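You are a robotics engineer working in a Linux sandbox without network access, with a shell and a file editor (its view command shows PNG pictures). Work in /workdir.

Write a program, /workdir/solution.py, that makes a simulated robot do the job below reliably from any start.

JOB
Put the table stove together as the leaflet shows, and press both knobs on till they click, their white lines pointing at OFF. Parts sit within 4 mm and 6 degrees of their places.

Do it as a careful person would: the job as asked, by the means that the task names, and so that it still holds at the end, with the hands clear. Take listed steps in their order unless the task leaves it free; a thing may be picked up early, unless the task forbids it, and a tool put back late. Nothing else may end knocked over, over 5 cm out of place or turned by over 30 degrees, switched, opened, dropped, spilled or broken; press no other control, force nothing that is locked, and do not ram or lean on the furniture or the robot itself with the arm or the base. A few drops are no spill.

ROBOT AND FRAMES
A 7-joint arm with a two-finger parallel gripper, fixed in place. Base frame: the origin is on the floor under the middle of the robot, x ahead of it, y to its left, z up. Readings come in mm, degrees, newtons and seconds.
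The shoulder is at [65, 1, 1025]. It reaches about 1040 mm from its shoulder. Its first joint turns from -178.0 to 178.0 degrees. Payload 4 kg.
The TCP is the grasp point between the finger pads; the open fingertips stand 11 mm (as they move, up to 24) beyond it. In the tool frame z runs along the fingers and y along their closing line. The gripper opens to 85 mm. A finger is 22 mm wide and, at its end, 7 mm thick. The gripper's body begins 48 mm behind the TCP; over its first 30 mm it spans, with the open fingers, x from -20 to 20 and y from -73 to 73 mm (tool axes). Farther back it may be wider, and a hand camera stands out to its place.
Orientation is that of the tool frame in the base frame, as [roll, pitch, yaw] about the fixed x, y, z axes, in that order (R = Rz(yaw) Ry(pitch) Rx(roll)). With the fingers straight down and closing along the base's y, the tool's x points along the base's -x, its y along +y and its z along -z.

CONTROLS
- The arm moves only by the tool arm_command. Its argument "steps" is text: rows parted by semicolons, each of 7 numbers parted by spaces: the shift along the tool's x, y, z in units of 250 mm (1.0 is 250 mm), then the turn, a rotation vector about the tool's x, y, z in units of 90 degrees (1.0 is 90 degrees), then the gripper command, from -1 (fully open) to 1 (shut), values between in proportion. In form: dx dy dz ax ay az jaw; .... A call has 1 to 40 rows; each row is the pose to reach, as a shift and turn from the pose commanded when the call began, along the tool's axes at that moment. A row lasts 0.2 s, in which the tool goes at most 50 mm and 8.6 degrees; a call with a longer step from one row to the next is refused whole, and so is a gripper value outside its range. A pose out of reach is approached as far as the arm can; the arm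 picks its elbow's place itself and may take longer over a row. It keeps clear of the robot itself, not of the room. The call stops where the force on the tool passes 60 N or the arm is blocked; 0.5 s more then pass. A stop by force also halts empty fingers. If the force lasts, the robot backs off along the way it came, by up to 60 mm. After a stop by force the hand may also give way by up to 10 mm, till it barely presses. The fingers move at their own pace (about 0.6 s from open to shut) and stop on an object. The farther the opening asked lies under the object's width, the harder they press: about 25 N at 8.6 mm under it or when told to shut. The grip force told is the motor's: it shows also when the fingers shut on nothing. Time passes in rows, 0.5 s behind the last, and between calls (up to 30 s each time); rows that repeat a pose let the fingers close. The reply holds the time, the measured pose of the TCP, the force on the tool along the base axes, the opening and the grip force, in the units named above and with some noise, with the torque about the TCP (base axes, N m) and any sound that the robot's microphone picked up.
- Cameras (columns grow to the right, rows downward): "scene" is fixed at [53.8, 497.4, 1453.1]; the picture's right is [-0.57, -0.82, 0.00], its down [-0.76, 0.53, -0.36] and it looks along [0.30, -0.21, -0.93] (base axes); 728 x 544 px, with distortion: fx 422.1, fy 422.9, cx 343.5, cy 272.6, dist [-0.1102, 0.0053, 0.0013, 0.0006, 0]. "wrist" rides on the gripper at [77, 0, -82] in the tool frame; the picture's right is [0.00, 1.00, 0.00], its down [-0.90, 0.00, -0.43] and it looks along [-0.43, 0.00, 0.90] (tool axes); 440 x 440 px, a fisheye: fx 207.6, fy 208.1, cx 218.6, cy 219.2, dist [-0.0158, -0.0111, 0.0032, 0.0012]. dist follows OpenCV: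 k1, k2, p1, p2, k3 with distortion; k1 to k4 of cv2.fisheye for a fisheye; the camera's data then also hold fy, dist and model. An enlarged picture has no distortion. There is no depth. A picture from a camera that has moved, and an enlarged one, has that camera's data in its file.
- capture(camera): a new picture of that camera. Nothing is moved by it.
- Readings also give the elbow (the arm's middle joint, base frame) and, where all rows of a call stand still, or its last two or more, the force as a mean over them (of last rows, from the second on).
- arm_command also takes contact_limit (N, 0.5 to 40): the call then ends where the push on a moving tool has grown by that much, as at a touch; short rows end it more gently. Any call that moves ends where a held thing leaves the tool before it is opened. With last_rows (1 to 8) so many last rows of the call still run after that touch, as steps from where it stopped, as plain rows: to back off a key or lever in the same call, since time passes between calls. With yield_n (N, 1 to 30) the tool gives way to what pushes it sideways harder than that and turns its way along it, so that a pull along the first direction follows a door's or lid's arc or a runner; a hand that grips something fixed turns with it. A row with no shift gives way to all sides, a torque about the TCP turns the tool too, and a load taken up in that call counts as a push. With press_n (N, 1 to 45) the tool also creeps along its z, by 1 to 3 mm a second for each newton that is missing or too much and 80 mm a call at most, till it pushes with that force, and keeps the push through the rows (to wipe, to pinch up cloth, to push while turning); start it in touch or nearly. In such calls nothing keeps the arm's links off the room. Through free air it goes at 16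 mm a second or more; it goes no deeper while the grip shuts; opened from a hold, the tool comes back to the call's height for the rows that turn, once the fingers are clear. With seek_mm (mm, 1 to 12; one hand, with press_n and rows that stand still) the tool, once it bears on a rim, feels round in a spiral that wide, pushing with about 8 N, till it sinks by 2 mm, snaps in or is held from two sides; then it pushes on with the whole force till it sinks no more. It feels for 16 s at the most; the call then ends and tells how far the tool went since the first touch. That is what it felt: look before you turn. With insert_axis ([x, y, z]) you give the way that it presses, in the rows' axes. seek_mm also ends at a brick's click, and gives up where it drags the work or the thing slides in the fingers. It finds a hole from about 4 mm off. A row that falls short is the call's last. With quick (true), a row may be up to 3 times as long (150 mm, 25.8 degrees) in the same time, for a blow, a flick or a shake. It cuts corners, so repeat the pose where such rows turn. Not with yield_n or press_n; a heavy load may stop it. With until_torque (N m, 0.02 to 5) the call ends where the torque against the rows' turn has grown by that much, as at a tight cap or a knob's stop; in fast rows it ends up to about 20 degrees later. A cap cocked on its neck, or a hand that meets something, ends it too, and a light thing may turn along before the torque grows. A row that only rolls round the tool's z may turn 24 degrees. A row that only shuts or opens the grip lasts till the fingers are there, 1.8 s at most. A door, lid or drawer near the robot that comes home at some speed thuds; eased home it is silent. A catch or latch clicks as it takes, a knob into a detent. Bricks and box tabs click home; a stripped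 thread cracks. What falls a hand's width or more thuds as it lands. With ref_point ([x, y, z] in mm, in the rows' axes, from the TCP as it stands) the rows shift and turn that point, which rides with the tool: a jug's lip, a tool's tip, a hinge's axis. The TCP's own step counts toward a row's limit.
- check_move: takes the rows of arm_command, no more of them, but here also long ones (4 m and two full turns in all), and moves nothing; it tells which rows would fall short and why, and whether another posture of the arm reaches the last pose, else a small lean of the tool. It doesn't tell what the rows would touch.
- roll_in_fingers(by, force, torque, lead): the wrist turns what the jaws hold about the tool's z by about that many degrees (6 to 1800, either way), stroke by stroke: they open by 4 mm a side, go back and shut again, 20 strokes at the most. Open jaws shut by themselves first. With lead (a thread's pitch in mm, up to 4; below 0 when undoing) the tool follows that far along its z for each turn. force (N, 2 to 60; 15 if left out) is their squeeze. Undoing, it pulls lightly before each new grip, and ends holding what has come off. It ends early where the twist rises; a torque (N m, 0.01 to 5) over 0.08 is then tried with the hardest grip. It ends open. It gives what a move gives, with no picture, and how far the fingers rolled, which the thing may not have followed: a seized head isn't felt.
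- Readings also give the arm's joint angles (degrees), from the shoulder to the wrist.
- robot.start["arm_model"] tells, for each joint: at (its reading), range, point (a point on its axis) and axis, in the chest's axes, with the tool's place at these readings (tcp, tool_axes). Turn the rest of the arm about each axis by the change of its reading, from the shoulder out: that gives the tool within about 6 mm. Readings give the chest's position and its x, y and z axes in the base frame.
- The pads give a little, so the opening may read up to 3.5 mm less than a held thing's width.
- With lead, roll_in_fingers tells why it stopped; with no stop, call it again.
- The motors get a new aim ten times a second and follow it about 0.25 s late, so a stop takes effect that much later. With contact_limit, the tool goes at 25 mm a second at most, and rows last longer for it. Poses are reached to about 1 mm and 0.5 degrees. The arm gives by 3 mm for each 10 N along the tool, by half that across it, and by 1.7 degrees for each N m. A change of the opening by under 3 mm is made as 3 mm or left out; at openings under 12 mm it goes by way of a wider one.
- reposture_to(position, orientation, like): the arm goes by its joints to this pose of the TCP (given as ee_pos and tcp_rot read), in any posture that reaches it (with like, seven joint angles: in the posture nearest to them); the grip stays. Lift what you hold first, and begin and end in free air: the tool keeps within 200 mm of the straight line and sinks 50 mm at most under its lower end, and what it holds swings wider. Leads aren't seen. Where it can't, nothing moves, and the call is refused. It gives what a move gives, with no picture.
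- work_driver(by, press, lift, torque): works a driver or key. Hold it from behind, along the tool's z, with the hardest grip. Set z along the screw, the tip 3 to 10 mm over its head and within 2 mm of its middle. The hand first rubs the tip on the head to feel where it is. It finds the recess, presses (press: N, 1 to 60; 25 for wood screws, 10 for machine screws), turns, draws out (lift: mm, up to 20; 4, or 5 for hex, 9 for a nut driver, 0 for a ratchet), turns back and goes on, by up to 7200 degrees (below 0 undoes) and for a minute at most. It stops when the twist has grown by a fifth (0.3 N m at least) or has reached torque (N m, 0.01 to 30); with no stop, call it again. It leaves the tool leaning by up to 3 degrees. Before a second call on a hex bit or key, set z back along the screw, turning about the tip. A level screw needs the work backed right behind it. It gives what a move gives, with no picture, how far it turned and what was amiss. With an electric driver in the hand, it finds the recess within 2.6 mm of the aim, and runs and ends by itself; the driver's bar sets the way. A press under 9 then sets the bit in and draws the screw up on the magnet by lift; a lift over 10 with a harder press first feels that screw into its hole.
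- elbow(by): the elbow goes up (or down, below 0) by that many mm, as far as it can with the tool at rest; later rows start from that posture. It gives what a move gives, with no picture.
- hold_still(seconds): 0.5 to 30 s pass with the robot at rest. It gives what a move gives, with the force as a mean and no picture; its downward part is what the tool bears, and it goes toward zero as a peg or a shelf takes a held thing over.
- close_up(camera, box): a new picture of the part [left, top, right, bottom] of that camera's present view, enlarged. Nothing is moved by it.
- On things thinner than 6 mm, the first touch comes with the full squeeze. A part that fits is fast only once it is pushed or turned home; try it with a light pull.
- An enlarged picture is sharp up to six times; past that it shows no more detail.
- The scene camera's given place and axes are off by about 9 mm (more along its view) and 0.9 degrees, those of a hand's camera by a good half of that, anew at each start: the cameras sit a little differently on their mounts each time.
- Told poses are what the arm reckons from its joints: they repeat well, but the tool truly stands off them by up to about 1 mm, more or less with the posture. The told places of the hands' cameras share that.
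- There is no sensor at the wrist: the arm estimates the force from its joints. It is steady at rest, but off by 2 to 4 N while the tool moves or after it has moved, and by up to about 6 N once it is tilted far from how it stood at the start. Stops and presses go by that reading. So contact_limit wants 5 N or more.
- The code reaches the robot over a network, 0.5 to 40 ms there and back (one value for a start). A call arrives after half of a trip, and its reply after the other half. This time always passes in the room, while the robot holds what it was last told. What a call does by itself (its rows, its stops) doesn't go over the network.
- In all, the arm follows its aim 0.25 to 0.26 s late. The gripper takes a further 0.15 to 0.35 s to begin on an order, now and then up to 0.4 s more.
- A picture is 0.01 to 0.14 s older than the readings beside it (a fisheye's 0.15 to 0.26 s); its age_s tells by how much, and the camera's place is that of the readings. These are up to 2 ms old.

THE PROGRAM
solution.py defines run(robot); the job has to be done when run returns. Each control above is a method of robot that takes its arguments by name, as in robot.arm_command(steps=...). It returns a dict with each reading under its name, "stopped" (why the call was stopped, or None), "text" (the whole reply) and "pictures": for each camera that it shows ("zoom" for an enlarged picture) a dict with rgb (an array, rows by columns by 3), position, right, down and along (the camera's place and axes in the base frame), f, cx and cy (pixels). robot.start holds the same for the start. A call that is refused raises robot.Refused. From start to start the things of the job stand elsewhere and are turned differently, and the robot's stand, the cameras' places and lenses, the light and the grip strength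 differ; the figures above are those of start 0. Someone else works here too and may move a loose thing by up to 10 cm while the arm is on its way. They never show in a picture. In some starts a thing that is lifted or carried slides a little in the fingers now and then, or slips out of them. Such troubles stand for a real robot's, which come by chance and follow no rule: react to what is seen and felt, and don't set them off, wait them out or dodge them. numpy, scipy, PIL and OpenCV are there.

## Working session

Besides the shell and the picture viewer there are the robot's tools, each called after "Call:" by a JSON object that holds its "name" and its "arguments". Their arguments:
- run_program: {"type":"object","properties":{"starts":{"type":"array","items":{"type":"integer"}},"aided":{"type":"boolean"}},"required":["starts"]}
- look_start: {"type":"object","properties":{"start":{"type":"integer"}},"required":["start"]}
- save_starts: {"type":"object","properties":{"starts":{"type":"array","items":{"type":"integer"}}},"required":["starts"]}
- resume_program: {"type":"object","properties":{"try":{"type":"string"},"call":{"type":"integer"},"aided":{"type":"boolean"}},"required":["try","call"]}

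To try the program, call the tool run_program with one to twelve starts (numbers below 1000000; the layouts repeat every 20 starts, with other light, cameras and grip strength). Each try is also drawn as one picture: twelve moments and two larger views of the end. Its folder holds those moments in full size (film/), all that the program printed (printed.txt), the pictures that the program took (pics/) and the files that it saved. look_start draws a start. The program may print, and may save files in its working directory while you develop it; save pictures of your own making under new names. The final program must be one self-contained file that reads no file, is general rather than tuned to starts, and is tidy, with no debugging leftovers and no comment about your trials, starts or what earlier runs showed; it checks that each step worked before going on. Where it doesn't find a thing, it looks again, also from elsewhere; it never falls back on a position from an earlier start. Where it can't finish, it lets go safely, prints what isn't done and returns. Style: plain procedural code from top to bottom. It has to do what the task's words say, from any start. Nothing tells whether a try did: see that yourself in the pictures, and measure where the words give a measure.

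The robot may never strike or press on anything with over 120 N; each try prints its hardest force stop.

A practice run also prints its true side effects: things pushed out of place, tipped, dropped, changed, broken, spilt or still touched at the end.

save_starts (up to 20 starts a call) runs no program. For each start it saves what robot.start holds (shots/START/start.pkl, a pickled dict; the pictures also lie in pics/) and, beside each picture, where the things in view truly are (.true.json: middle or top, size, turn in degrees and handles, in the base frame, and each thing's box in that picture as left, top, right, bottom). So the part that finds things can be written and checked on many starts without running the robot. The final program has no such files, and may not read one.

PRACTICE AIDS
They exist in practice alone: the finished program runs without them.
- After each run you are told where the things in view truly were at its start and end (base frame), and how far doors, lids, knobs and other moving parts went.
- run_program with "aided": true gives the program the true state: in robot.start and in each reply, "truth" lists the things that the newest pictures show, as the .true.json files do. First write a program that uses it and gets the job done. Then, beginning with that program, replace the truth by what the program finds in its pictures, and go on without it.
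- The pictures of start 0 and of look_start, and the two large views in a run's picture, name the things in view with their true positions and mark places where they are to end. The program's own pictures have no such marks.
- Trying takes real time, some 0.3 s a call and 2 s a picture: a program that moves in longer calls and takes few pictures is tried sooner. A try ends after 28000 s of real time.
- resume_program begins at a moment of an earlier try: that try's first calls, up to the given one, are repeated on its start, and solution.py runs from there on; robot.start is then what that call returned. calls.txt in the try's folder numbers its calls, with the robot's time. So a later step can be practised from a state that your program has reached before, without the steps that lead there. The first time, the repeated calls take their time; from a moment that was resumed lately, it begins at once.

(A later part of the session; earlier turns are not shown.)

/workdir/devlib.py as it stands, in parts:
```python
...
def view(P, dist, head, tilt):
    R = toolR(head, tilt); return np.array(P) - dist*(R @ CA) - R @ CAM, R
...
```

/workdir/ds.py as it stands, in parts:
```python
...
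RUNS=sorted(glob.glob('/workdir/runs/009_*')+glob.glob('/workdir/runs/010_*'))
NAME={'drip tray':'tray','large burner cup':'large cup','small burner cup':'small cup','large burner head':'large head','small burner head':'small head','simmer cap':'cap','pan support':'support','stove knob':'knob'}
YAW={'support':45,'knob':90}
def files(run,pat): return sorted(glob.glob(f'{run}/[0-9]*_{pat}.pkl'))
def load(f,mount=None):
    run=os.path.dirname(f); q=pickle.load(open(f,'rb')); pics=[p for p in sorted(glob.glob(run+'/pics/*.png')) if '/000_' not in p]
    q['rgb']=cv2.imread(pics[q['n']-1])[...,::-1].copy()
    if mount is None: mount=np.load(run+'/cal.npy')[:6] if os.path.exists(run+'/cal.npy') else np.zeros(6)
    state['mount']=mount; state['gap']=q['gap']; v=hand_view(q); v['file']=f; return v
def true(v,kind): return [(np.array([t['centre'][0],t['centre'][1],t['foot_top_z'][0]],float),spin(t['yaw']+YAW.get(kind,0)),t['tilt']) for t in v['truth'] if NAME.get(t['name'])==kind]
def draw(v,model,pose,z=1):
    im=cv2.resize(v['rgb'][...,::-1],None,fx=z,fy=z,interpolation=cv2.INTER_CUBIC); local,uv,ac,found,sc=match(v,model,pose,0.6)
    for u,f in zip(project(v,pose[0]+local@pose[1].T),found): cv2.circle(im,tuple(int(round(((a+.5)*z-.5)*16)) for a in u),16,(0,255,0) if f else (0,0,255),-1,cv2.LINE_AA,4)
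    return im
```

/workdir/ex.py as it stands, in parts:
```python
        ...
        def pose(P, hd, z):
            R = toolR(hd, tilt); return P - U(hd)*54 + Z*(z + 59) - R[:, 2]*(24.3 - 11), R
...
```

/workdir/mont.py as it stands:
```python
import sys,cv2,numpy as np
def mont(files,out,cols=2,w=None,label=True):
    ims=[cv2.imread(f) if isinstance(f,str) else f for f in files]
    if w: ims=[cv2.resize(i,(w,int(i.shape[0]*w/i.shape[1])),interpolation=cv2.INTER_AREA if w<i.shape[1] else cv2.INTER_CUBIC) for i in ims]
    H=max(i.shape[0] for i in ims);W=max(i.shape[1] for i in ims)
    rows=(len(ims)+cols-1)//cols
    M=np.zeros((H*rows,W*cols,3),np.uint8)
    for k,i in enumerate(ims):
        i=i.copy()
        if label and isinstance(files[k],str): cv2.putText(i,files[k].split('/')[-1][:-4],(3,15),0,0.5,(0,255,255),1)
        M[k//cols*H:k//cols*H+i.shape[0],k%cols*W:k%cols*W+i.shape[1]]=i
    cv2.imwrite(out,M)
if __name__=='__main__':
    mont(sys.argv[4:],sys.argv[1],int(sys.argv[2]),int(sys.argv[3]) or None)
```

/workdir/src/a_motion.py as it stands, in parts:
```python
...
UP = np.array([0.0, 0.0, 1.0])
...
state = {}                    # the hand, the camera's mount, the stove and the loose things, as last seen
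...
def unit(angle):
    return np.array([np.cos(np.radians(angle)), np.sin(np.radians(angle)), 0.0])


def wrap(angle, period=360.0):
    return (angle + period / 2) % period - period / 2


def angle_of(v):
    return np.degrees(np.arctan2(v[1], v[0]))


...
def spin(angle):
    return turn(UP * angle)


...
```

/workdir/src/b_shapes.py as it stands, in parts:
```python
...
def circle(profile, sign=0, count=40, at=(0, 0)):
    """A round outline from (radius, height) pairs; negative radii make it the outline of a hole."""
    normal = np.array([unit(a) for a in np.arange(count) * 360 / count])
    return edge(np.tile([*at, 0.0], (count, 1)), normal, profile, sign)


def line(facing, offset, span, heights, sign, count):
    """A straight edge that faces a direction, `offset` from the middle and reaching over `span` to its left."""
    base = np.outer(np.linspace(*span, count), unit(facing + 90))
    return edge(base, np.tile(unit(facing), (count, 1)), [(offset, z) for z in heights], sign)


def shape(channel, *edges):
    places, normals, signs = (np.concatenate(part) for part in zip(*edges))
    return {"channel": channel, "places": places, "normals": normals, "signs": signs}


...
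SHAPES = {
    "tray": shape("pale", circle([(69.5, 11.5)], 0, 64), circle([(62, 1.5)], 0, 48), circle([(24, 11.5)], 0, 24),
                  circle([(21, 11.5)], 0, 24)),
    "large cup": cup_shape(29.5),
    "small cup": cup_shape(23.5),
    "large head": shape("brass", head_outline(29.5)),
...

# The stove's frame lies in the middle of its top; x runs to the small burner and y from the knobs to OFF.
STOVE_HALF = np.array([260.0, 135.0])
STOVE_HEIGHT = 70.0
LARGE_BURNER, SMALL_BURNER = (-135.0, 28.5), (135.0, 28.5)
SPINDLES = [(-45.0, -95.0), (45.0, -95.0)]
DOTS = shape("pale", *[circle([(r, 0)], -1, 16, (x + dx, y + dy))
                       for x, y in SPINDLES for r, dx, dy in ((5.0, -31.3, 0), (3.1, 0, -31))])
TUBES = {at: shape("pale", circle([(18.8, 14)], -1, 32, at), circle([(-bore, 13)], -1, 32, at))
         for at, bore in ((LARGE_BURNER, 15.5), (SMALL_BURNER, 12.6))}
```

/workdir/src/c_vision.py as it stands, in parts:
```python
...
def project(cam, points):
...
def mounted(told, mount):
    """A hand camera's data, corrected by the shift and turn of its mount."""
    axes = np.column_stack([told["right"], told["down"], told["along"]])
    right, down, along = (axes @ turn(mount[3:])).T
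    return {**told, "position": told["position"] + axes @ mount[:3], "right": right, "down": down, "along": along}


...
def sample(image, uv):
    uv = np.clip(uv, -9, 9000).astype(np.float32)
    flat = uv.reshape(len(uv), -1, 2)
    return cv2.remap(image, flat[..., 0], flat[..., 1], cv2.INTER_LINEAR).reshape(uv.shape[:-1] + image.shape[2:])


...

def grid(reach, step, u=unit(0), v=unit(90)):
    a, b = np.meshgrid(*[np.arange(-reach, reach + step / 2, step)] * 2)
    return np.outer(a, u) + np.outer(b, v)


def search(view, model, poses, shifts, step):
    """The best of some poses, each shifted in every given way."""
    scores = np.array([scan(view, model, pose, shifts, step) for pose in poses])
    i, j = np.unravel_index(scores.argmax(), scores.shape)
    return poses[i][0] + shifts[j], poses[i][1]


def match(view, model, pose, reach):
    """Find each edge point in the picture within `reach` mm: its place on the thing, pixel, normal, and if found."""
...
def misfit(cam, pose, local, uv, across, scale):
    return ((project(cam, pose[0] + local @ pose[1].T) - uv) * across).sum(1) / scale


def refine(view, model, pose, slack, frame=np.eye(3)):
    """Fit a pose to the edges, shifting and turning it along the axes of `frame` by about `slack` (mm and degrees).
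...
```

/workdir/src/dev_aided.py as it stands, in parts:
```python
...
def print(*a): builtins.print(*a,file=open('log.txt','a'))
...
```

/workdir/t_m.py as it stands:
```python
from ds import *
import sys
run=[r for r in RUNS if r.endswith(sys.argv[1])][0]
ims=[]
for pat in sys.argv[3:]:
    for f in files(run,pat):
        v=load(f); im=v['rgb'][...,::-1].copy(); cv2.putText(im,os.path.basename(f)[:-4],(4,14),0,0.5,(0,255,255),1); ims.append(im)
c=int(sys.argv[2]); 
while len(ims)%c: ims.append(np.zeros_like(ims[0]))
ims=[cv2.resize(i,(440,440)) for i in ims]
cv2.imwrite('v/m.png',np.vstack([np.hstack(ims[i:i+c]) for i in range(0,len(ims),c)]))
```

View /workdir/v/m.png

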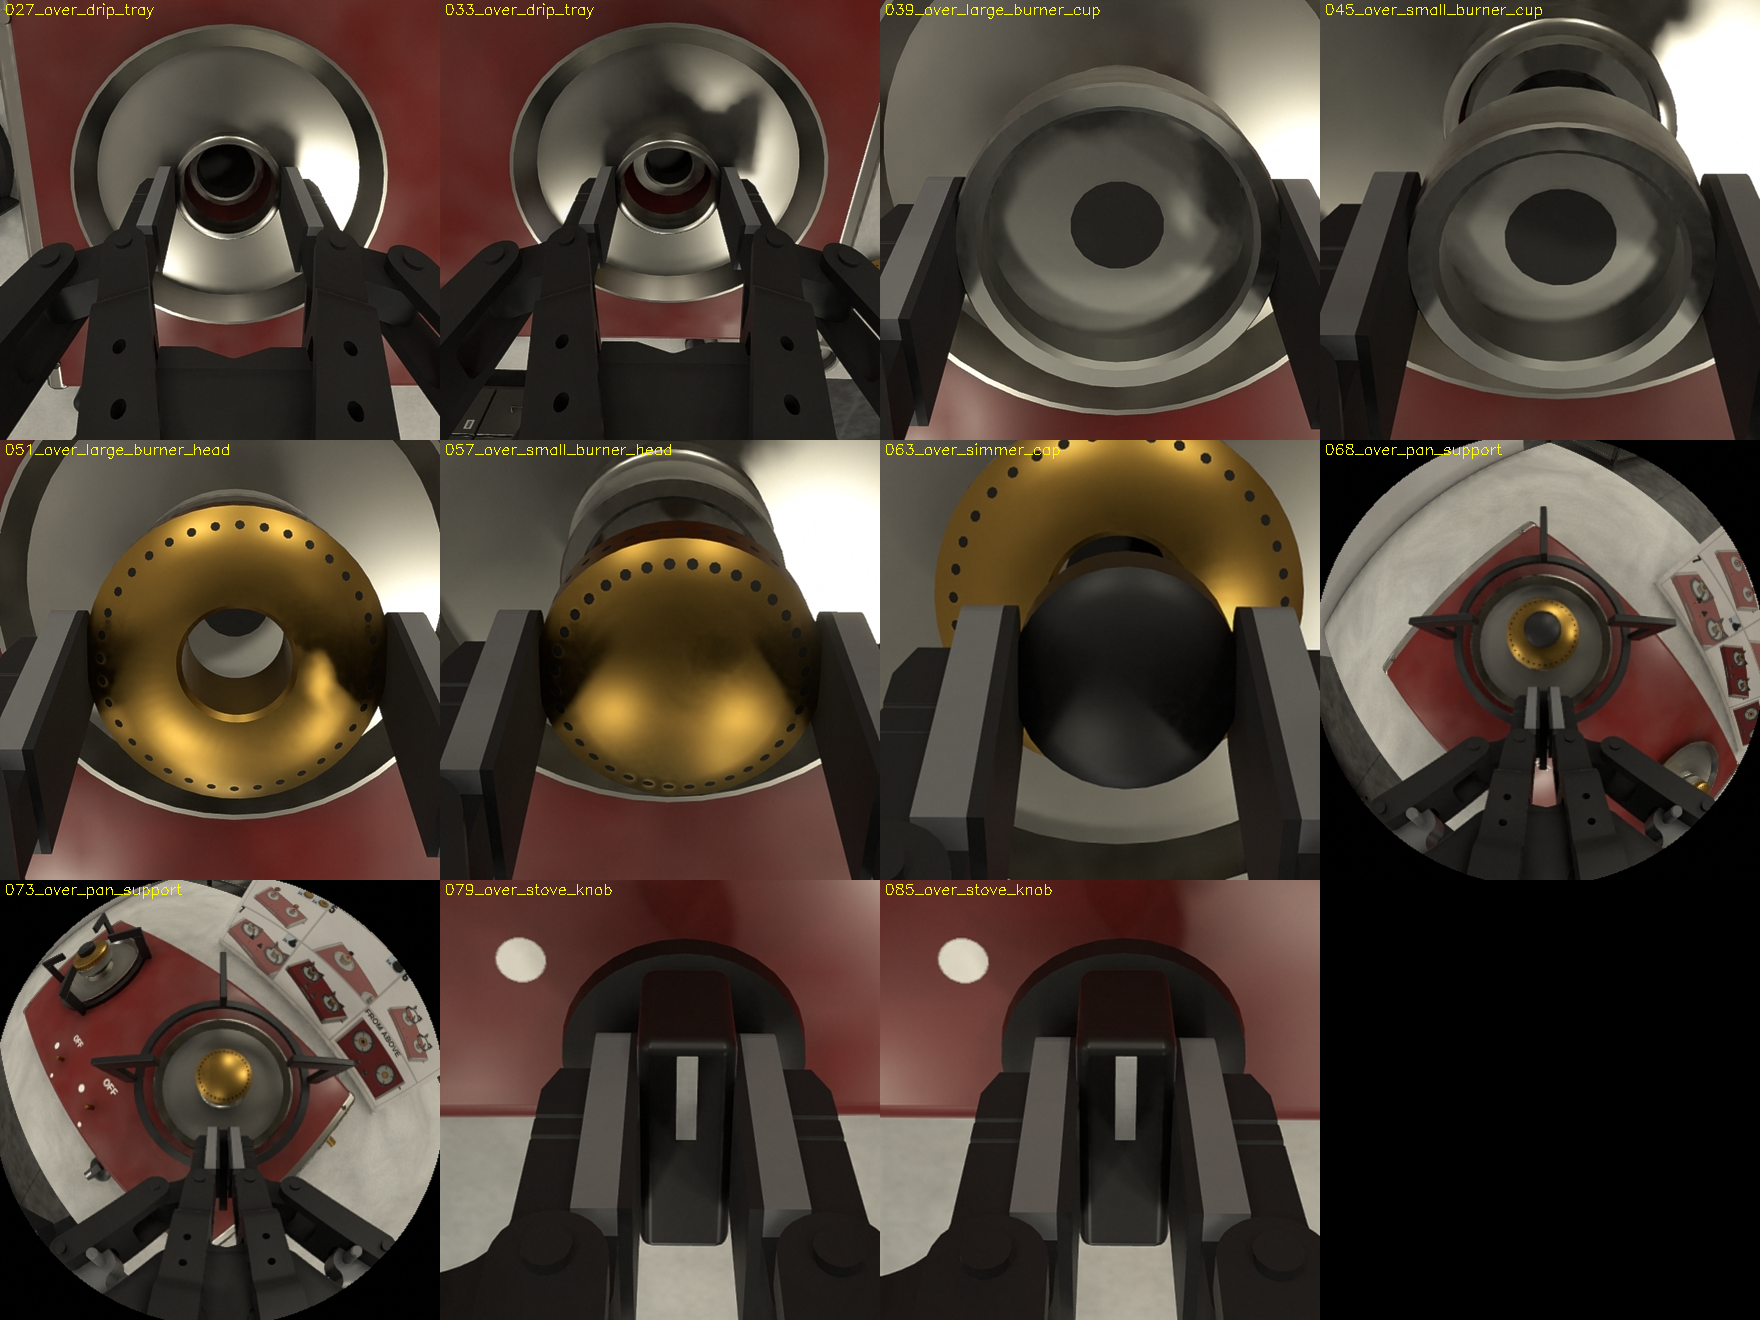

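```bash
cd /workdir && python3 t_m.py start14 4 'cdots' 'aim_stove*' && python3 - <<'E'
import pickle,numpy as np
for s in range(0,20,3):
    d=pickle.load(open(f'/workdir/shots/{s}/start.pkl','rb'))
    if s==0: print(d.keys()); print(d['arm_model'])
    print(s,d['ee_pos'],d['tcp_rot'],[ (k,v) for k,v in d.items() if 'chest' in k and 'pos' in k], d['arm_model']['joints'][1]['point'] if 'joints' in d['arm_model'] else '')
E
```

```text
dict_keys(['stopped', 'text', 't', 'ee_pos', 'tcp_rot', 'ft_force', 'moment', 'finger_gap', 'grip_force', 'joint angles', 'elbow', 'chest position', 'chest axes', 'pictures', 'arm_model'])
{'at': [95.98, 8.76, -0.07, 84.12, -0.02, 87.16, 83.96], 'range': [[-175.0, 175.0], [-126.0, 126.0], [-175.0, 175.0], [2.0, 145.0], [-175.0, 175.0], [-117.0, 117.0], [-175.0, 175.0]], 'point': [[60.0, 0.0, -128.4], [65.3, 0.6, 0.0], [68.4, 33.1, 207.9], [58.7, 64.3, 415.9], [30.4, 270.6, 405.4], [19.1, 375.8, 400.1], [18.8, 375.7, 232.6]], 'axis': [[0.0, 0.0, 1.0], [-0.9946, -0.1041, 0.0], [0.0159, -0.1515, -0.9883], [-0.9944, -0.1054, 0.0002], [0.1052, -0.9932, 0.0502], [-0.9944, -0.1053, 0.0006], [0.0005, 0.0007, 1.0]], 'slides': [False, False, False, False, False, False, False], 'tcp': [18.7, 375.6, 90.6], 'tool_axes': [[-1.0, -0.0001, 0.0005], [-0.0001, 1.0, -0.0007], [-0.0005, -0.0007, -1.0]]}
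0 [18.5, 375.8, 1115.3] [180.0, 0.0, -180.0] [('chest position', [-0.1, 0.2, 1024.8])] 
3 [418.4, 284.6, 1114.3] [179.9, 0.0, -179.9] [('chest position', [-0.1, -0.3, 1024.8])] 
6 [167.0, 337.2, 1098.4] [-180.0, 0.0, 180.0] [('chest position', [-0.2, 0.1, 1024.8])] 
9 [412.7, 282.2, 1093.6] [-180.0, 0.0, -180.0] [('chest position', [-0.2, -0.2, 1024.8])] 
12 [21.8, 376.1, 1094.4] [180.0, -0.1, -179.9] [('chest position', [0.1, 0.1, 1024.7])] 
15 [265.8, 328.0, 1078.4] [179.7, -0.1, 179.8] [('chest position', [0.1, 0.1, 1024.8])] 
18 [452.6, 81.0, 1047.1] [-179.9, 0.1, -179.9] [('chest position', [0.0, 0.0, 1024.8])] 
```

View /workdir/v/m.png

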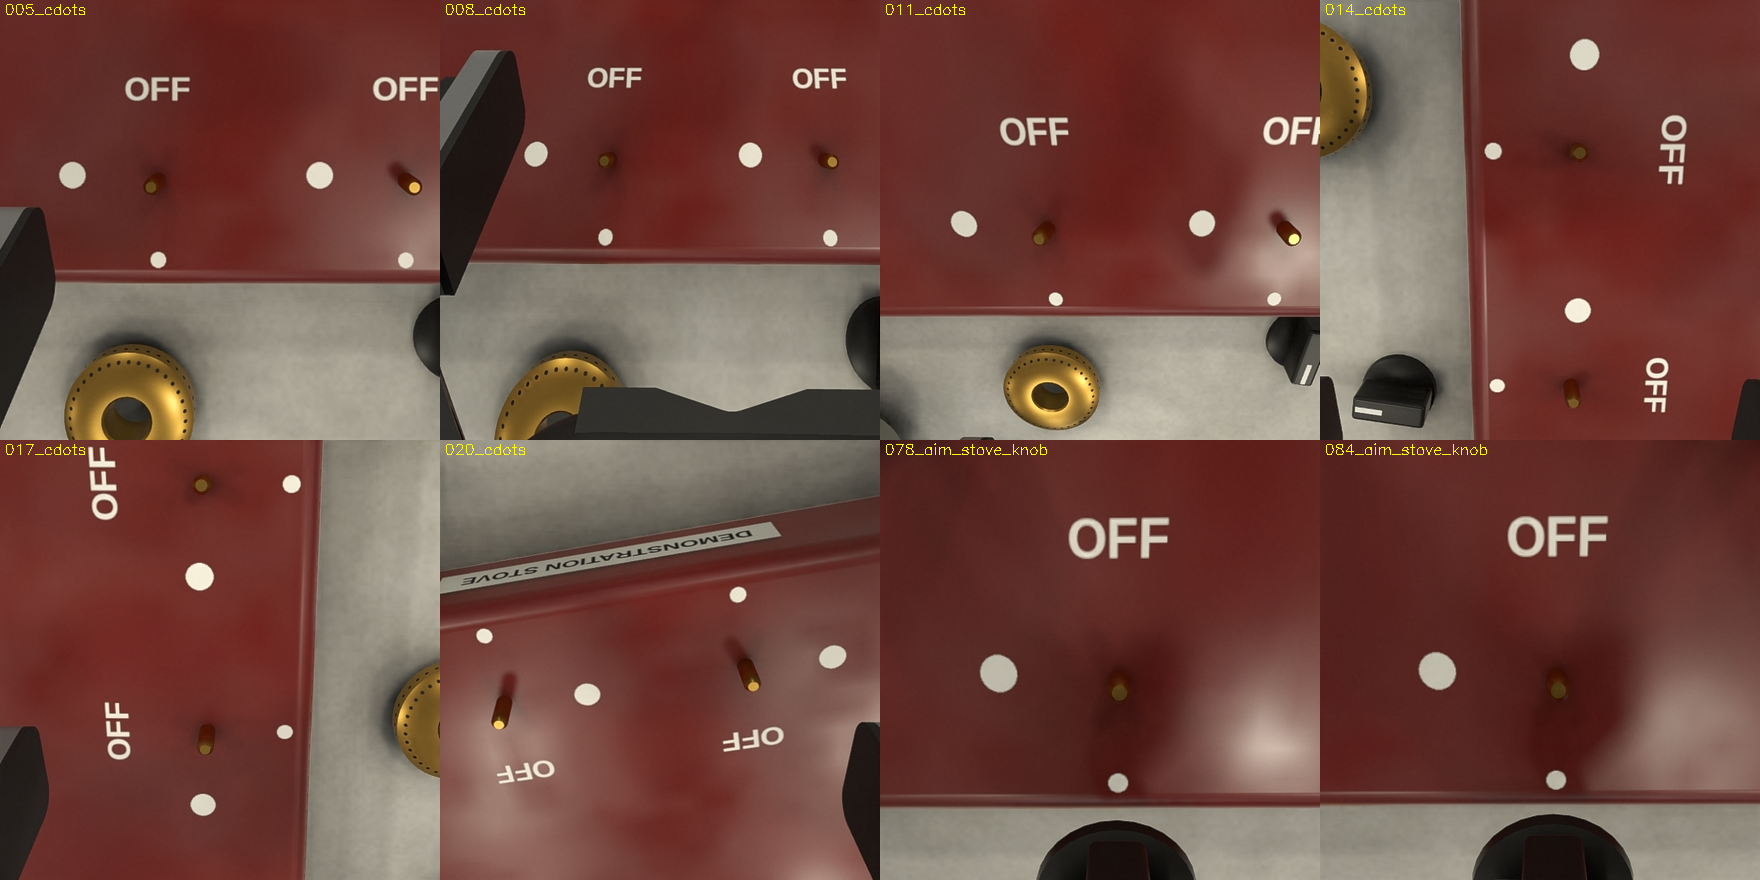

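```bash
cd /workdir && python3 - <<'E'
s=open('src/b_shapes.py').read()
i=s.index("# The stove's frame")
s=s[:i]+'''# The stove's frame lies in the middle of its top; x runs to the small burner and y from the knobs to OFF.
STOVE_HALF = np.array([260.0, 135.0])
STOVE_HEIGHT = 70.0
LARGE_BURNER, SMALL_BURNER = (-135.0, 29.7), (135.0, 29.7)
PANEL, LEFT_SPINDLE, RIGHT_SPINDLE = (0.0, -93.5), (-45.0, -93.5), (45.0, -93.5)


def dots(*spindles):
    return shape("pale", *[circle([(r, 0)], -1, 16, (x + dx, dy))
                           for x in spindles for r, dx, dy in ((4.95, -31.2, 0), (3.05, 0, -31.1))])


SHAPES["panel"] = dots(-45, 45)
SHAPES["dots"] = dots(0)
SHAPES["large tube"] = shape("pale", circle([(19, 13.8)], -1, 32), circle([(-15.5, 12.8)], -1, 32))
SHAPES["small tube"] = shape("pale", circle([(19, 13.8)], -1, 32), circle([(-12.4, 12.8)], -1, 32))
MARKS = [("panel", PANEL), ("large tube", LARGE_BURNER), ("small tube", SMALL_BURNER)]
'''
open('src/b_shapes.py','w').write(s)
s=open('src/c_vision.py').read()
s=s.replace('''def search(view, model, poses, shifts, step):
    """The best of some poses, each shifted in every given way."""
    scores''','''def search(view, model, pose, reach, step=1.0, depths=(0,), turns=(0,)):
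    """The best pose within `reach` mm to the sides, at some depths along the line of sight and some turns."""
    sight = (pose[0] - view["position"]) / np.linalg.norm(pose[0] - view["position"])
    poses = [(pose[0] + depth * sight, spin(a) @ pose[1]) for depth in depths for a in turns]
    shifts = grid(reach, step)
    scores''')
s=s.replace('''def grid(reach, step, u=unit(0), v=unit(90)):
    a, b = np.meshgrid(*[np.arange(-reach, reach + step / 2, step)] * 2)
    return np.outer(a, u) + np.outer(b, v)''','''def grid(reach, step):
    x, y = np.meshgrid(*[np.arange(-reach, reach + step / 2, step)] * 2)
    return np.column_stack([x.ravel(), y.ravel(), np.zeros(x.size)])''')
open('src/c_vision.py','w').write(s)
E
cat > t_cal.py <<'E'
from ds import *
import time
feat=[]; SP=[]
SPIN=shape("brass",circle([(2.0,16)],-1,16))
def on_stove(at,z=0): return state['stove'][0]+state['stove'][1]@np.array([*at,z],float),state['stove'][1]
for run in RUNS:
    t0=time.time()
    fs=files(run,'c[dt][olr]*'); V=[load(f,np.zeros(6)) for f in fs]
    st=[t for v in V for t in v['truth'] if t['name']=='table stove'][0]
    state['stove']=pose=(np.array([*st['centre'][:2],810.])-unit(st['yaw'])*10.7,spin(st['yaw'])); state['mount']=np.zeros(6)
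    obs=[]; x=np.r_[np.zeros(6),pose[0],st['yaw']]; x0=x.copy()
    for i in range(0,len(V),3):
        for v,(name,at) in zip(V[i:i+3],MARKS):
            v.update(mounted(v['told'],x[:6])); m=SHAPES[name]
            p=search(v,m,on_stove(at),18 if i<9 else 10,1.,depths=range(-18,19,6) if i<6 else (-5,0,5))
            p,q=refine(v,m,p,np.array([5,5,5,1e-3,1e-3,3 if name=='panel' else 1e-3]))
            if q>0.7:
                local,uv,ac,fo,sc=match(v,m,p,0.6); obs.append((v,name,local[fo]+[*at,0],uv[fo],ac[fo],sc,p))
        def res(x):
            P=(x[6:9],spin(x[9])); return np.concatenate([misfit(mounted(v['told'],x[:6]),P,l,u,a,s) for v,k,l,u,a,s,p in obs]+[(x-x0)/[6,6,6,.7,.7,.7,20,20,20,5]])
        s=least_squares(res,x,loss='soft_l1',f_scale=0.5); x=s.x; state['stove']=(x[6:9],spin(x[9]))
    np.save(run+'/cal.npy',x)
    print(run[-11:],len(obs),s.x[:6],s.x[6:9]-pose[0],round(s.x[9]-st['yaw'],2),np.round(np.sqrt(np.mean(s.fun**2)),2),round(time.time()-t0))
    P=state['stove']
    for v,k,l,u,a,sc,p in obs:
        cam=mounted(v['told'],s.x[:6]); r=misfit(cam,P,l,u,a,sc)
        J=np.column_stack([misfit(cam,P,l+d,u,a,sc)-r for d in np.eye(3)])
        if k=='panel':
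            cs=np.array([(x+dx,y+dy) for x,y in (LEFT_SPINDLE,RIGHT_SPINDLE) for dx,dy in((-31.3,0),(0,-31))]); g=np.linalg.norm(l[:,None,:2]-cs,axis=2).argmin(1); c=cs[g]
            for sx in (-45,45):
                p0=(p[0]+p[1]@[sx,0,0],p[1]); p1=search(v,SPIN,p0,2.5,.5); p1,q=refine(v,SPIN,p1,np.array([3,3,1e-3,1e-3,1e-3,1e-3]))
                if q>0.9:
                    sight=(v['position']-p0[0]-16*UP)@p[1]; SP.append([sx,*((p1[0]-p0[0])@p[1])[:2],*(sight[:2]/sight[2])])
        else: c=np.array(dict(MARKS)[k]); g=4+2*(k=='small tube')+(l[:,2]<13.5)
        n=l[:,:2]-c; n/=np.linalg.norm(n,axis=1)[:,None]
        for i in range(len(l)): feat.append((g[i],J[i,0],J[i,1],J[i,2],J[i,:2]@n[i],r[i]))
F=np.array(feat)
for g in range(8):
    f=F[F[:,0]==g]; print(g,len(f),'dx dy dz dr',np.linalg.lstsq(f[:,1:5],-f[:,5],rcond=None)[0])
SP=np.array(SP)
for sx in (-45,45):
    S=SP[SP[:,0]==sx]; A=np.vstack([np.c_[np.ones(len(S)),np.zeros(len(S)),-S[:,3]],np.c_[np.zeros(len(S)),np.ones(len(S)),-S[:,4]]]); b=np.r_[S[:,1],S[:,2]]
    r=least_squares(lambda x:A@x-b,np.zeros(3),loss='soft_l1',f_scale=.1); print('spindle',sx,len(S),r.x,np.median(abs(r.fun)))
E
python3 t_cal.py
```

```text
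/009_start0 14 [ 4.94  1.31 -5.53 -0.    0.46 -0.25] [ 0.48 -0.51 -0.35] 0.4 0.28 1
009_start11 14 [-3.99 -0.95 -2.77 -0.24  0.09 -0.15] [-0.05  0.04  0.2 ] 0.42 0.27 1
009_start14 14 [-2.18 -0.02  2.54  0.17 -0.26 -0.3 ] [-0.22 -0.87  0.18] 0.29 0.31 1
/009_start5 13 [-1.91 -0.54 -8.82  0.16  0.58  0.1 ] [-0.53 -0.52  1.37] 0.29 0.46 1
/010_start1 14 [-3.3  -0.78  8.22  0.07 -0.07  0.42] [-1.21  1.84 -0.33] 0.37 0.27 1
010_start10 14 [-4.93  3.58 -1.99  0.45 -0.14  0.04] [-0.22  1.78 -0.02] 0.35 0.29 1
010_start12 14 [-0.64  0.83  5.59  0.07 -0.29  0.23] [-0.17  1.41  0.7 ] -0.45 0.27 1
010_start13 14 [-3.96 -0.62 -7.08  0.24  0.26  0.29] [-0.01 -0.43 -0.17] 0.04 0.37 1
010_start15 14 [ 3.48 -4.9  12.57  0.5  -0.34  0.29] [ 2.78 -0.94  0.89] -0.75 0.59 1
010_start16 14 [ 2.39  1.72 -2.64 -0.16 -0.3   0.29] [ 0.85 -0.97 -0.94] -0.35 0.37 1
010_start17 14 [ 4.98 -4.12 -0.01 -0.19  0.17 -0.11] [-0.12 -0.35  0.1 ] 0.03 0.27 1
/010_start2 13 [ 9.12 -0.91  7.56 -0.29  0.04 -0.1 ] [0.63 0.39 0.61] -0.82 0.31 1
/010_start3 14 [  5.02  -0.91 -10.51   0.67  -0.16  -0.05] [-1.51  1.77 -0.11] -0.44 0.31 1
/010_start6 14 [ 1.01  1.11 15.02  0.03  0.13  0.25] [0.72 1.4  0.02] -0.26 0.29 1
/010_start7 14 [-1.26  2.52 -3.44  0.23  0.02 -0.12] [0.51 0.79 0.57] 0.55 0.31 1
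/010_start8 10 [41.95  1.49 -2.05  0.57  0.48  0.45] [ 31.18 -32.82   1.28] -0.19 0.47 1
0 1324 dx dy dz dr [-0.06  0.07  0.17 -0.02]
1 1232 dx dy dz dr [ 0.01  0.29  0.15 -0.01]
2 1456 dx dy dz dr [ 0.02  0.1   0.1  -0.01]
3 1209 dx dy dz dr [ 0.08  0.27  0.02 -0.08]
4 1919 dx dy dz dr [-0.29  0.1  -0.24 -0.02]
5 1959 dx dy dz dr [-0.12  0.06 -0.17 -0.04]
6 1961 dx dy dz dr [ 0.15  0.   -0.06 -0.05]
7 2020 dx dy dz dr [-0.07 -0.08  0.11 -0.02]Traceback (most recent call last):
  File "/workdir/t_cal.py", line 42, in <module>
    S=SP[SP[:,0]==sx]; A=np.vstack([np.c_[np.ones(len(S)),np.zeros(len(S)),-S[:,3]],np.c_[np.zeros(len(S)),np.ones(len(S)),-S[:,4]]]); b=np.r_[S[:,1],S[:,2]]
         ~~^^^^^
IndexError: too many indices for array: array is 1-dimensional, but 2 were indexed
```

```bash
cd /workdir && python3 - <<'E'
s=open('t_cal.py').read()
s=s.replace("            if q>0.7:\n","            if 'start8' in run or 'start15' in run: print(i,name,round(q,2),p[0]-on_stove(at)[0],x[:6])\n            if q>0.7:\n").replace('shape("brass",circle([(2.0,16)],-1,16))','shape("pale",circle([(2.0,16)],-1,16))').replace("if q>0.9:","if q>0.8:")
open('t_cal.py','w').write(s)
E
python3 t_cal.py | grep -v "^/\?0[01][09]_"
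```

```text
0 panel 1.0 [-4.07 -3.43 13.58] [0. 0. 0. 0. 0. 0.]
0 large tube 1.0 [-2.85 -2.93 12.2 ] [0. 0. 0. 0. 0. 0.]
0 small tube 0.98 [-3.5 -5.1 12.3] [0. 0. 0. 0. 0. 0.]
3 panel 0.83 [-1.86 -4.29 -5.53] [ 0.02 -0.4   0.72  0.11 -0.08 -0.01]
3 large tube 1.0 [-1.71 -3.22 -3.59] [ 0.02 -0.4   0.72  0.11 -0.08 -0.01]
3 small tube 1.0 [-1.3  -4.46 -3.29] [ 0.02 -0.4   0.72  0.11 -0.08 -0.01]
6 panel 1.0 [ 0.79 -1.22 -0.33] [-0.05 -5.57 13.95  0.11 -0.08  1.  ]
6 large tube 0.95 [-0.91  0.34 -2.94] [-0.05 -5.57 13.95  0.11 -0.08  1.  ]
6 small tube 0.97 [ 0.72 -0.13  0.79] [-0.05 -5.57 13.95  0.11 -0.08  1.  ]
9 panel 1.0 [ 1.42 -3.75 -0.06] [ 0.62 -5.06 13.31  0.16 -0.36  0.3 ]
9 large tube 1.0 [ 0.98 -3.04 -1.23] [ 0.62 -5.06 13.31  0.16 -0.36  0.3 ]
9 small tube 0.0 [-13.94  -9.53   3.04] [ 0.62 -5.06 13.31  0.16 -0.36  0.3 ]
12 panel 1.0 [0.35 1.09 0.58] [ 3.23 -5.21 12.98  0.27 -0.32  0.31]
12 large tube 0.0 [ -9.36 -13.96   2.99] [ 3.23 -5.21 12.98  0.27 -0.32  0.31]
12 small tube 1.0 [ 0.83  1.3  -0.65] [ 3.23 -5.21 12.98  0.27 -0.32  0.31]
15 panel 1.0 [1.02 0.48 0.97] [ 3.41 -5.13 12.71  0.39 -0.33  0.29]
15 large tube 0.0 [-11.36 -13.95   2.75] [ 3.41 -5.13 12.71  0.39 -0.33  0.29]
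15 small tube 0.0 [-14.1  -11.11   2.63] [ 3.41 -5.13 12.71  0.39 -0.33  0.29]
0 panel 1.0 [ 2.74  0.9  -0.8 ] [0. 0. 0. 0. 0. 0.]
0 large tube 1.0 [ 1.9   0.69 -0.2 ] [0. 0. 0. 0. 0. 0.]
0 small tube 1.0 [ 3.56  1.15 -4.25] [0. 0. 0. 0. 0. 0.]
3 panel 1.0 [ 1.23 -0.14  1.07] [-0.26  0.2  -0.13  0.05  0.65  0.  ]
3 large tube 0.98 [ 1.18  0.58 -0.37] [-0.26  0.2  -0.13  0.05  0.65  0.  ]
3 small tube 1.0 [ 1.32 -0.49  0.92] [-0.26  0.2  -0.13  0.05  0.65  0.  ]
6 panel 1.0 [1.31 0.42 0.72] [-0.25  2.65 -2.42  0.02  0.66  0.76]
6 large tube 0.98 [ 0.48  1.4  -1.22] [-0.25  2.65 -2.42  0.02  0.66  0.76]
6 small tube 0.95 [1.4  0.89 0.87] [-0.25  2.65 -2.42  0.02  0.66  0.76]
9 panel 0.25 [-1.54 10.3   1.6 ] [36.18  1.61 -1.09  0.12  0.48  0.44]
9 large tube 0.0 [ 8.81 -3.23  4.31] [36.18  1.61 -1.09  0.12  0.48  0.44]
9 small tube 0.0 [-13.53  -8.25   3.07] [36.18  1.61 -1.09  0.12  0.48  0.44]
12 panel 0.35 [-9.8 -2.7 -0. ] [36.18  1.61 -1.09  0.12  0.48  0.44]
12 large tube 0.0 [-10.73 -13.76   3.21] [36.18  1.61 -1.09  0.12  0.48  0.44]
12 small tube 0.17 [-2.09 -0.35  0.51] [36.18  1.61 -1.09  0.12  0.48  0.44]
15 panel 1.0 [11.44 -6.5  -0.57] [36.18  1.61 -1.09  0.12  0.48  0.44]
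15 large tube 0.0 [-12.55 -12.97   3.11] [36.18  1.61 -1.09  0.12  0.48  0.44]
15 small tube 0.0 [-14.28  -9.75   2.57] [36.18  1.61 -1.09  0.12  0.48  0.44]
0 1324 dx dy dz dr [-0.06  0.07  0.17 -0.02]
1 1232 dx dy dz dr [ 0.01  0.29  0.15 -0.01]
2 1456 dx dy dz dr [ 0.02  0.1   0.1  -0.01]
3 1209 dx dy dz dr [ 0.08  0.27  0.02 -0.08]
4 1919 dx dy dz dr [-0.29  0.1  -0.24 -0.02]
5 1959 dx dy dz dr [-0.12  0.06 -0.17 -0.04]
6 1961 dx dy dz dr [ 0.15  0.   -0.06 -0.05]
7 2020 dx dy dz dr [-0.07 -0.08  0.11 -0.02]
spindle -45 85 [ 0.05 -2.03 -2.63] 0.06818117489647524
spindle 45 81 [ 0.09 -2.08 -2.62] 0.06683483053189421
```

```bash
cd /workdir && python3 - <<'E'
s=open('src/b_shapes.py').read()
s=s.replace("(0.0, -93.5), (-45.0, -93.5), (45.0, -93.5)","(0.0, -95.3), (-45.0, -95.3), (45.0, -95.3)")
s=s.replace("((4.95, -31.2, 0), (3.05, 0, -31.1))","((4.95, -31.2, 1.95), (3.05, 0, -29.0))").replace("circle([(r, 0)], -1, 16,","circle([(r, 0.2)], -1, 16,")
open('src/b_shapes.py','w').write(s)
s=open('t_cal.py').read()
s=s.replace("            if 'start8' in run or 'start15' in run: print(i,name,round(q,2),p[0]-on_stove(at)[0],x[:6])\n","")
s=s.replace("misfit(mounted(v['told'],x[:6]),P,l,u,a,s) for","misfit(mounted(v['told'],x[:6]),P,l,u,a,s)*6/np.sqrt(len(l)) for").replace("least_squares(res,x,loss='soft_l1',f_scale=0.5)","least_squares(res,x)").replace("(2.0,16)","(2.0,13.6)").replace("-16*UP","-13.6*UP").replace("((-31.3,0),(0,-31))","((-31.2,1.95),(0,-29))").replace("(l[:,2]<13.5)","(l[:,2]<13.3)")
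s=s.replace("np.round(np.sqrt(np.mean(s.fun**2)),2)","np.round(np.sqrt(np.sum(s.fun[:-10]**2)/len(obs))/6,2)")
open('t_cal.py','w').write(s)
E
python3 t_cal.py
```

```text
/009_start0 14 [ 4.92  1.28 -5.49 -0.02  0.47 -0.25] [ 0.41 -0.58 -0.4 ] 0.4 0.24 1
009_start11 14 [-4.   -0.97 -2.72 -0.26  0.09 -0.16] [-0.13 -0.02  0.15] 0.43 0.24 1
009_start14 14 [-2.19 -0.06  2.62  0.14 -0.26 -0.29] [-0.27 -0.95  0.08] 0.29 0.28 1
/009_start5 13 [-1.9  -0.48 -8.83  0.17  0.58  0.1 ] [-0.55 -0.51  1.4 ] 0.29 0.45 1
/010_start1 14 [-3.31 -0.79  8.25  0.05 -0.06  0.42] [-1.26  1.77 -0.37] 0.36 0.24 1
010_start10 14 [-4.95  3.51 -1.94  0.42 -0.14  0.04] [-0.27  1.71 -0.11] 0.35 0.26 1
010_start12 14 [-0.7   0.81  5.65  0.06 -0.28  0.24] [-0.22  1.35  0.64] -0.45 0.27 1
010_start13 14 [-3.99 -0.63 -7.03  0.22  0.26  0.3 ] [-0.07 -0.5  -0.21] 0.04 0.36 1
010_start15 14 [ 3.32 -4.77 12.7   0.52 -0.32  0.33] [ 2.71 -1.08  0.89] -0.75 0.55 1
010_start16 14 [ 2.38  1.73 -2.6  -0.17 -0.3   0.29] [ 0.78 -1.03 -0.97] -0.35 0.33 1
010_start17 14 [ 4.95 -4.15  0.06 -0.21  0.18 -0.11] [-0.19 -0.43  0.02] 0.04 0.24 1
/010_start2 13 [ 9.05 -0.9   7.65 -0.3   0.05 -0.08] [0.56 0.32 0.53] -0.81 0.3 1
/010_start3 14 [  5.05  -0.96 -10.43   0.65  -0.17  -0.05] [-1.58  1.68 -0.21] -0.44 0.27 1
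/010_start6 14 [ 1.01  1.1  15.04  0.01  0.13  0.25] [ 0.67  1.35 -0.02] -0.26 0.25 1
/010_start7 14 [-1.27  2.46 -3.36  0.2   0.02 -0.12] [0.43 0.73 0.47] 0.55 0.28 1
/010_start8 14 [-3.    1.93 -0.7  -0.07  0.45  0.44] [ 0.42  0.32 -0.77] -0.21 0.36 1
0 1358 dx dy dz dr [-0.02 -0.    0.13 -0.02]
1 1264 dx dy dz dr [ 0.04  0.08  0.11 -0.01]
2 1504 dx dy dz dr [ 0.    0.02  0.06 -0.01]
3 1257 dx dy dz dr [ 0.05  0.06 -0.01 -0.08]
4 1951 dx dy dz dr [-0.2   0.1  -0.16 -0.04]
5 1994 dx dy dz dr [-0.04  0.06 -0.1  -0.06]
6 1992 dx dy dz dr [ 0.05 -0.02  0.03 -0.07]
7 2050 dx dy dz dr [-0.17 -0.1   0.2  -0.03]
spindle -45 86 [ 0.07 -0.06 -0.04] 0.05715011908245769
spindle 45 85 [ 0.05 -0.08 -0.05] 0.0579461342486523
```

```bash
cd /workdir && cat > t_parts.py <<'E'
from ds import *
import sys
kinds=sys.argv[1].split(','); tags=sys.argv[2].split(',')
INV={v:k for k,v in NAME.items()}
for kind in kinds:
  m=SHAPES[kind]; ims=[]
  for tag in tags:
    E=[]
    for run in RUNS:
        for f in files(run,tag+'_'+INV[kind].replace(' ','_')):
            v=load(f); T=true(v,kind)
            if not T: continue
            c=v['hand'][0]; p,R,tilt=min(T,key=lambda t:np.linalg.norm(t[0]-c))
            if np.linalg.norm((p-c)[:2])>120 or tilt>1: continue
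            pose=search(v,m,(p,R),5,0.7); pose,q=refine(v,m,pose,np.array([5,5,3 if tag in('near','last','done','wide') else 3,1e-3,1e-3,3 if kind in YAW else 1e-3]))
            h=angle_of(v['hand'][1][:,0]); e=spin(-h)@(pose[0]-p); E.append([*e,wrap(angle_of(pose[1][:,0])-angle_of(R[:,0])),q])
            im=draw(v,m,pose); cv2.putText(im,f"{run[-7:]} {os.path.basename(f)[:8]} q{q:.2f} {e.round(1)}",(3,14),0,.45,(0,255,255),1); ims.append((q-0.1*np.linalg.norm(e),im))
    E=np.array(E); print(kind,tag,len(E),'med',np.median(E,0),'sd',E.std(0),'qmin',np.sort(E[:,4])[:3])
  ims.sort(key=lambda a:a[0]); mont([i for q,i in ims[:4]+ims[len(ims)//2:][:2]+ims[-2:]],'v/p_%s.png'%kind.replace(' ','_'),4)
E
python3 t_parts.py "tray,large cup,small cup,large head,small head,cap,support,knob" near,last,lift,over,done
```

```text
tray near 33 med [ 0.52 -0.22  1.04  0.    0.78] sd [0.84 0.94 0.84 0.   0.1 ] qmin [0.62 0.62 0.66]
tray last 25 med [ 1.06 -0.04  0.73  0.    0.82] sd [1.11 1.23 0.69 0.   0.07] qmin [0.63 0.67 0.68]
tray lift 32 med [ 0.31 -0.2   1.13  0.    0.79] sd [0.89 1.09 0.67 0.   0.11] qmin [0.58 0.6  0.62]
tray over 32 med [0.8  0.08 1.38 0.   0.91] sd [0.65 0.99 0.74 0.   0.12] qmin [0.59 0.59 0.6 ]
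tray done 32 med [ 0.73 -0.03  1.47  0.    0.93] sd [0.64 0.92 0.73 0.   0.11] qmin [0.67 0.68 0.69]
large cup near 17 med [0.08 0.11 1.58 0.   0.92] sd [0.82 0.9  0.86 0.   0.04] qmin [0.82 0.84 0.88]
large cup last 13 med [ 0.4   0.02  1.09 -0.    0.92] sd [2.17 0.99 0.69 0.   0.25] qmin [0.   0.84 0.87]
large cup lift 15 med [ 0.9   0.21  1.15 -0.    0.94] sd [0.65 1.03 0.62 0.   0.04] qmin [0.81 0.89 0.9 ]
large cup over 15 med [ 0.35 -0.28  1.36 -0.    0.92] sd [0.66 0.87 0.73 0.   0.04] qmin [0.81 0.88 0.88]
large cup done 16 med [ 0.28 -0.12  0.9  -0.    0.96] sd [0.62 1.03 1.01 0.   0.03] qmin [0.88 0.89 0.95]
small cup near 16 med [ 0.71 -0.21  1.63 -0.    0.96] sd [0.61 0.83 0.45 0.   0.02] qmin [0.92 0.93 0.95]
small cup last 12 med [ 1.05 -0.09  1.11 -0.    0.94] sd [0.67 0.98 0.36 0.   0.02] qmin [0.88 0.91 0.92]
small cup lift 16 med [ 1.03 -0.25  1.61  0.    0.97] sd [0.61 0.91 0.57 0.   0.02] qmin [0.93 0.94 0.94]
small cup over 16 med [ 1.07 -0.06  1.83  0.    0.94] sd [0.67 0.82 0.47 0.   0.03] qmin [0.86 0.91 0.92]
small cup done 16 med [0.56 0.03 1.61 0.   0.97] sd [0.67 0.96 0.6  0.   0.02] qmin [0.9  0.94 0.96]
large head near 16 med [-0.56 -0.05 -1.83 -0.    0.95] sd [0.84 0.94 0.93 0.   0.03] qmin [0.88 0.91 0.91]
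large head last 12 med [-0.51  0.42 -1.73  0.    0.95] sd [0.68 0.91 0.59 0.   0.03] qmin [0.88 0.91 0.91]
large head lift 16 med [-1.09 -0.2  -1.47  0.    0.93] sd [0.74 1.   1.52 0.   0.04] qmin [0.86 0.9  0.92]
large head over 16 med [-0.95  0.05 -1.21  0.    0.96] sd [0.38 0.85 2.56 0.   0.1 ] qmin [0.67 0.71 0.88]
large head done 16 med [-1.04 -0.01 -2.03  0.    0.97] sd [0.62 1.   0.55 0.   0.03] qmin [0.88 0.92 0.94]
small head near 17 med [-0.71  0.28 -1.75 -0.    0.95] sd [0.64 1.05 0.72 0.   0.02] qmin [0.92 0.92 0.92]
small head last 13 med [-0.56  0.21 -1.6  -0.    0.97] sd [0.74 1.   0.51 0.   0.02] qmin [0.94 0.95 0.95]
small head lift 16 med [-0.77 -0.18 -1.67  0.    1.  ] sd [0.59 1.05 0.4  0.   0.02] qmin [0.95 0.95 0.97]
small head over 16 med [-0.84 -0.29 -1.21  0.    1.  ] sd [0.81 1.02 0.71 0.   0.01] qmin [0.95 0.97 0.97]
small head done 16 med [-0.49  0.28 -1.98 -0.    0.97] sd [0.72 1.   0.83 0.   0.01] qmin [0.94 0.95 0.95]
cap near 17 med [-0.57  0.   -1.78 -0.    0.96] sd [0.8  0.85 0.44 0.   0.07] qmin [0.75 0.79 0.88]
cap last 13 med [-0.47 -0.22 -1.32 -0.    0.98] sd [2.   0.9  0.67 0.   0.27] qmin [0.   0.62 0.96]
cap lift 15 med [-1.22 -0.15 -1.42 -0.    1.  ] sd [1.8  0.88 0.71 0.   0.25] qmin [0.   0.86 0.88]
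cap over 13 med [-0.51  0.21 -0.84  0.    0.77] sd [0.95 0.76 1.38 0.   0.13] qmin [0.5  0.61 0.67]
cap done 14 med [-0.8   0.05 -1.62  0.    1.  ] sd [0.72 0.94 0.72 0.   0.02] qmin [0.92 0.98 0.98]
support near 31 med [ 0.11  0.36  1.08 -0.09  0.84] sd [0.96 0.93 0.87 0.35 0.06] qmin [0.69 0.7  0.72]
support last 24 med [ 0.24  0.16  1.04 -0.07  0.85] sd [0.96 1.07 0.76 0.33 0.07] qmin [0.68 0.71 0.71]
support lift 30 med [ 0.    0.27  2.12 -0.14  0.83] sd [0.97 0.9  1.01 0.49 0.06] qmin [0.62 0.69 0.72]
support over 28 med [-0.12  0.75  2.13 -0.21  0.79] sd [0.97 1.07 0.94 0.47 0.05] qmin [0.7  0.71 0.72]
support done 30 med [-0.51  0.33  1.98 -0.1   0.63] sd [1.14 0.93 0.9  0.25 0.04] qmin [0.51 0.57 0.59]
knob near 30 med [-0.9   0.25 -2.89 -0.03  0.81] sd [0.85 0.78 0.63 0.46 0.04] qmin [0.79 0.79 0.79]
knob last 24 med [-1.02  0.19 -1.84 -0.03  0.79] sd [0.83 0.88 0.61 0.54 0.02] qmin [0.76 0.77 0.78]
knob lift 30 med [ 0.58  0.01  2.18 -0.11  0.96] sd [0.99 0.79 1.07 0.76 0.03] qmin [0.89 0.89 0.92]
knob over 29 med [ 0.52  0.03  2.24 -0.06  0.96] sd [0.72 1.02 0.91 0.7  0.02] qmin [0.91 0.91 0.92]
knob done 30 med [-0.88  0.03 -2.11 -0.13  0.79] sd [0.74 0.93 0.5  0.39 0.03] qmin [0.79 0.79 0.79]
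```

```bash
cd /workdir && cat > t_unw.py <<'E'
from ds import *
import sys
# radial unwrap: rows = radius, cols = angle, on plane z
kind=sys.argv[1]; z=float(sys.argv[2]); r0,r1=map(float,sys.argv[3:5]); tags=sys.argv[5].split(','); INV={v:k for k,v in NAME.items()}; m=SHAPES[kind]; ims=[]
for run in RUNS[1::5]:
  for tag in tags:
    for f in files(run,tag+'_'+INV[kind].replace(' ','_'))[-1:]:
        v=load(f); c=v['hand'][0]; p,R,tilt=min(true(v,kind),key=lambda t:np.linalg.norm(t[0]-c))
        pose=search(v,m,(p,R),5,0.7); pose,q=refine(v,m,pose,np.array([5,5,3,1e-3,1e-3,1e-3]))
        h=angle_of(v['hand'][1][:,0]); a=np.linspace(-90,270,540)+h; r=np.linspace(r1,r0,200)
        P=pose[0]+r[:,None,None]*np.array([unit(x) for x in a])[None]+UP*z
        im=sample(v['rgb'],project(v,P))[...,::-1].copy(); im=(255*(im/255.)**0.7).astype(np.uint8)
        for rr in range(int(r0)+1,int(r1)+1):
            y=int(round((r1-rr)/(r1-r0)*199)); 
            if r1-r0<20 or rr%2==0: cv2.line(im,(0,y),(8,y),(0,255,255)); cv2.putText(im,str(rr),(10,y+3),0,.3,(0,255,255))
        ims.append(im)
mont(ims,'v/m.png',len(tags))
E
python3 t_unw.py tray 11.5 58 73 near,lift,done; cp v/m.png v/m1.png;  python3 t_unw.py tray 11.5 16 28 near,lift,done; python3 mont.py v/m.png 1 0 v/m1.png v/m.png
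```

```text
(no output)
```

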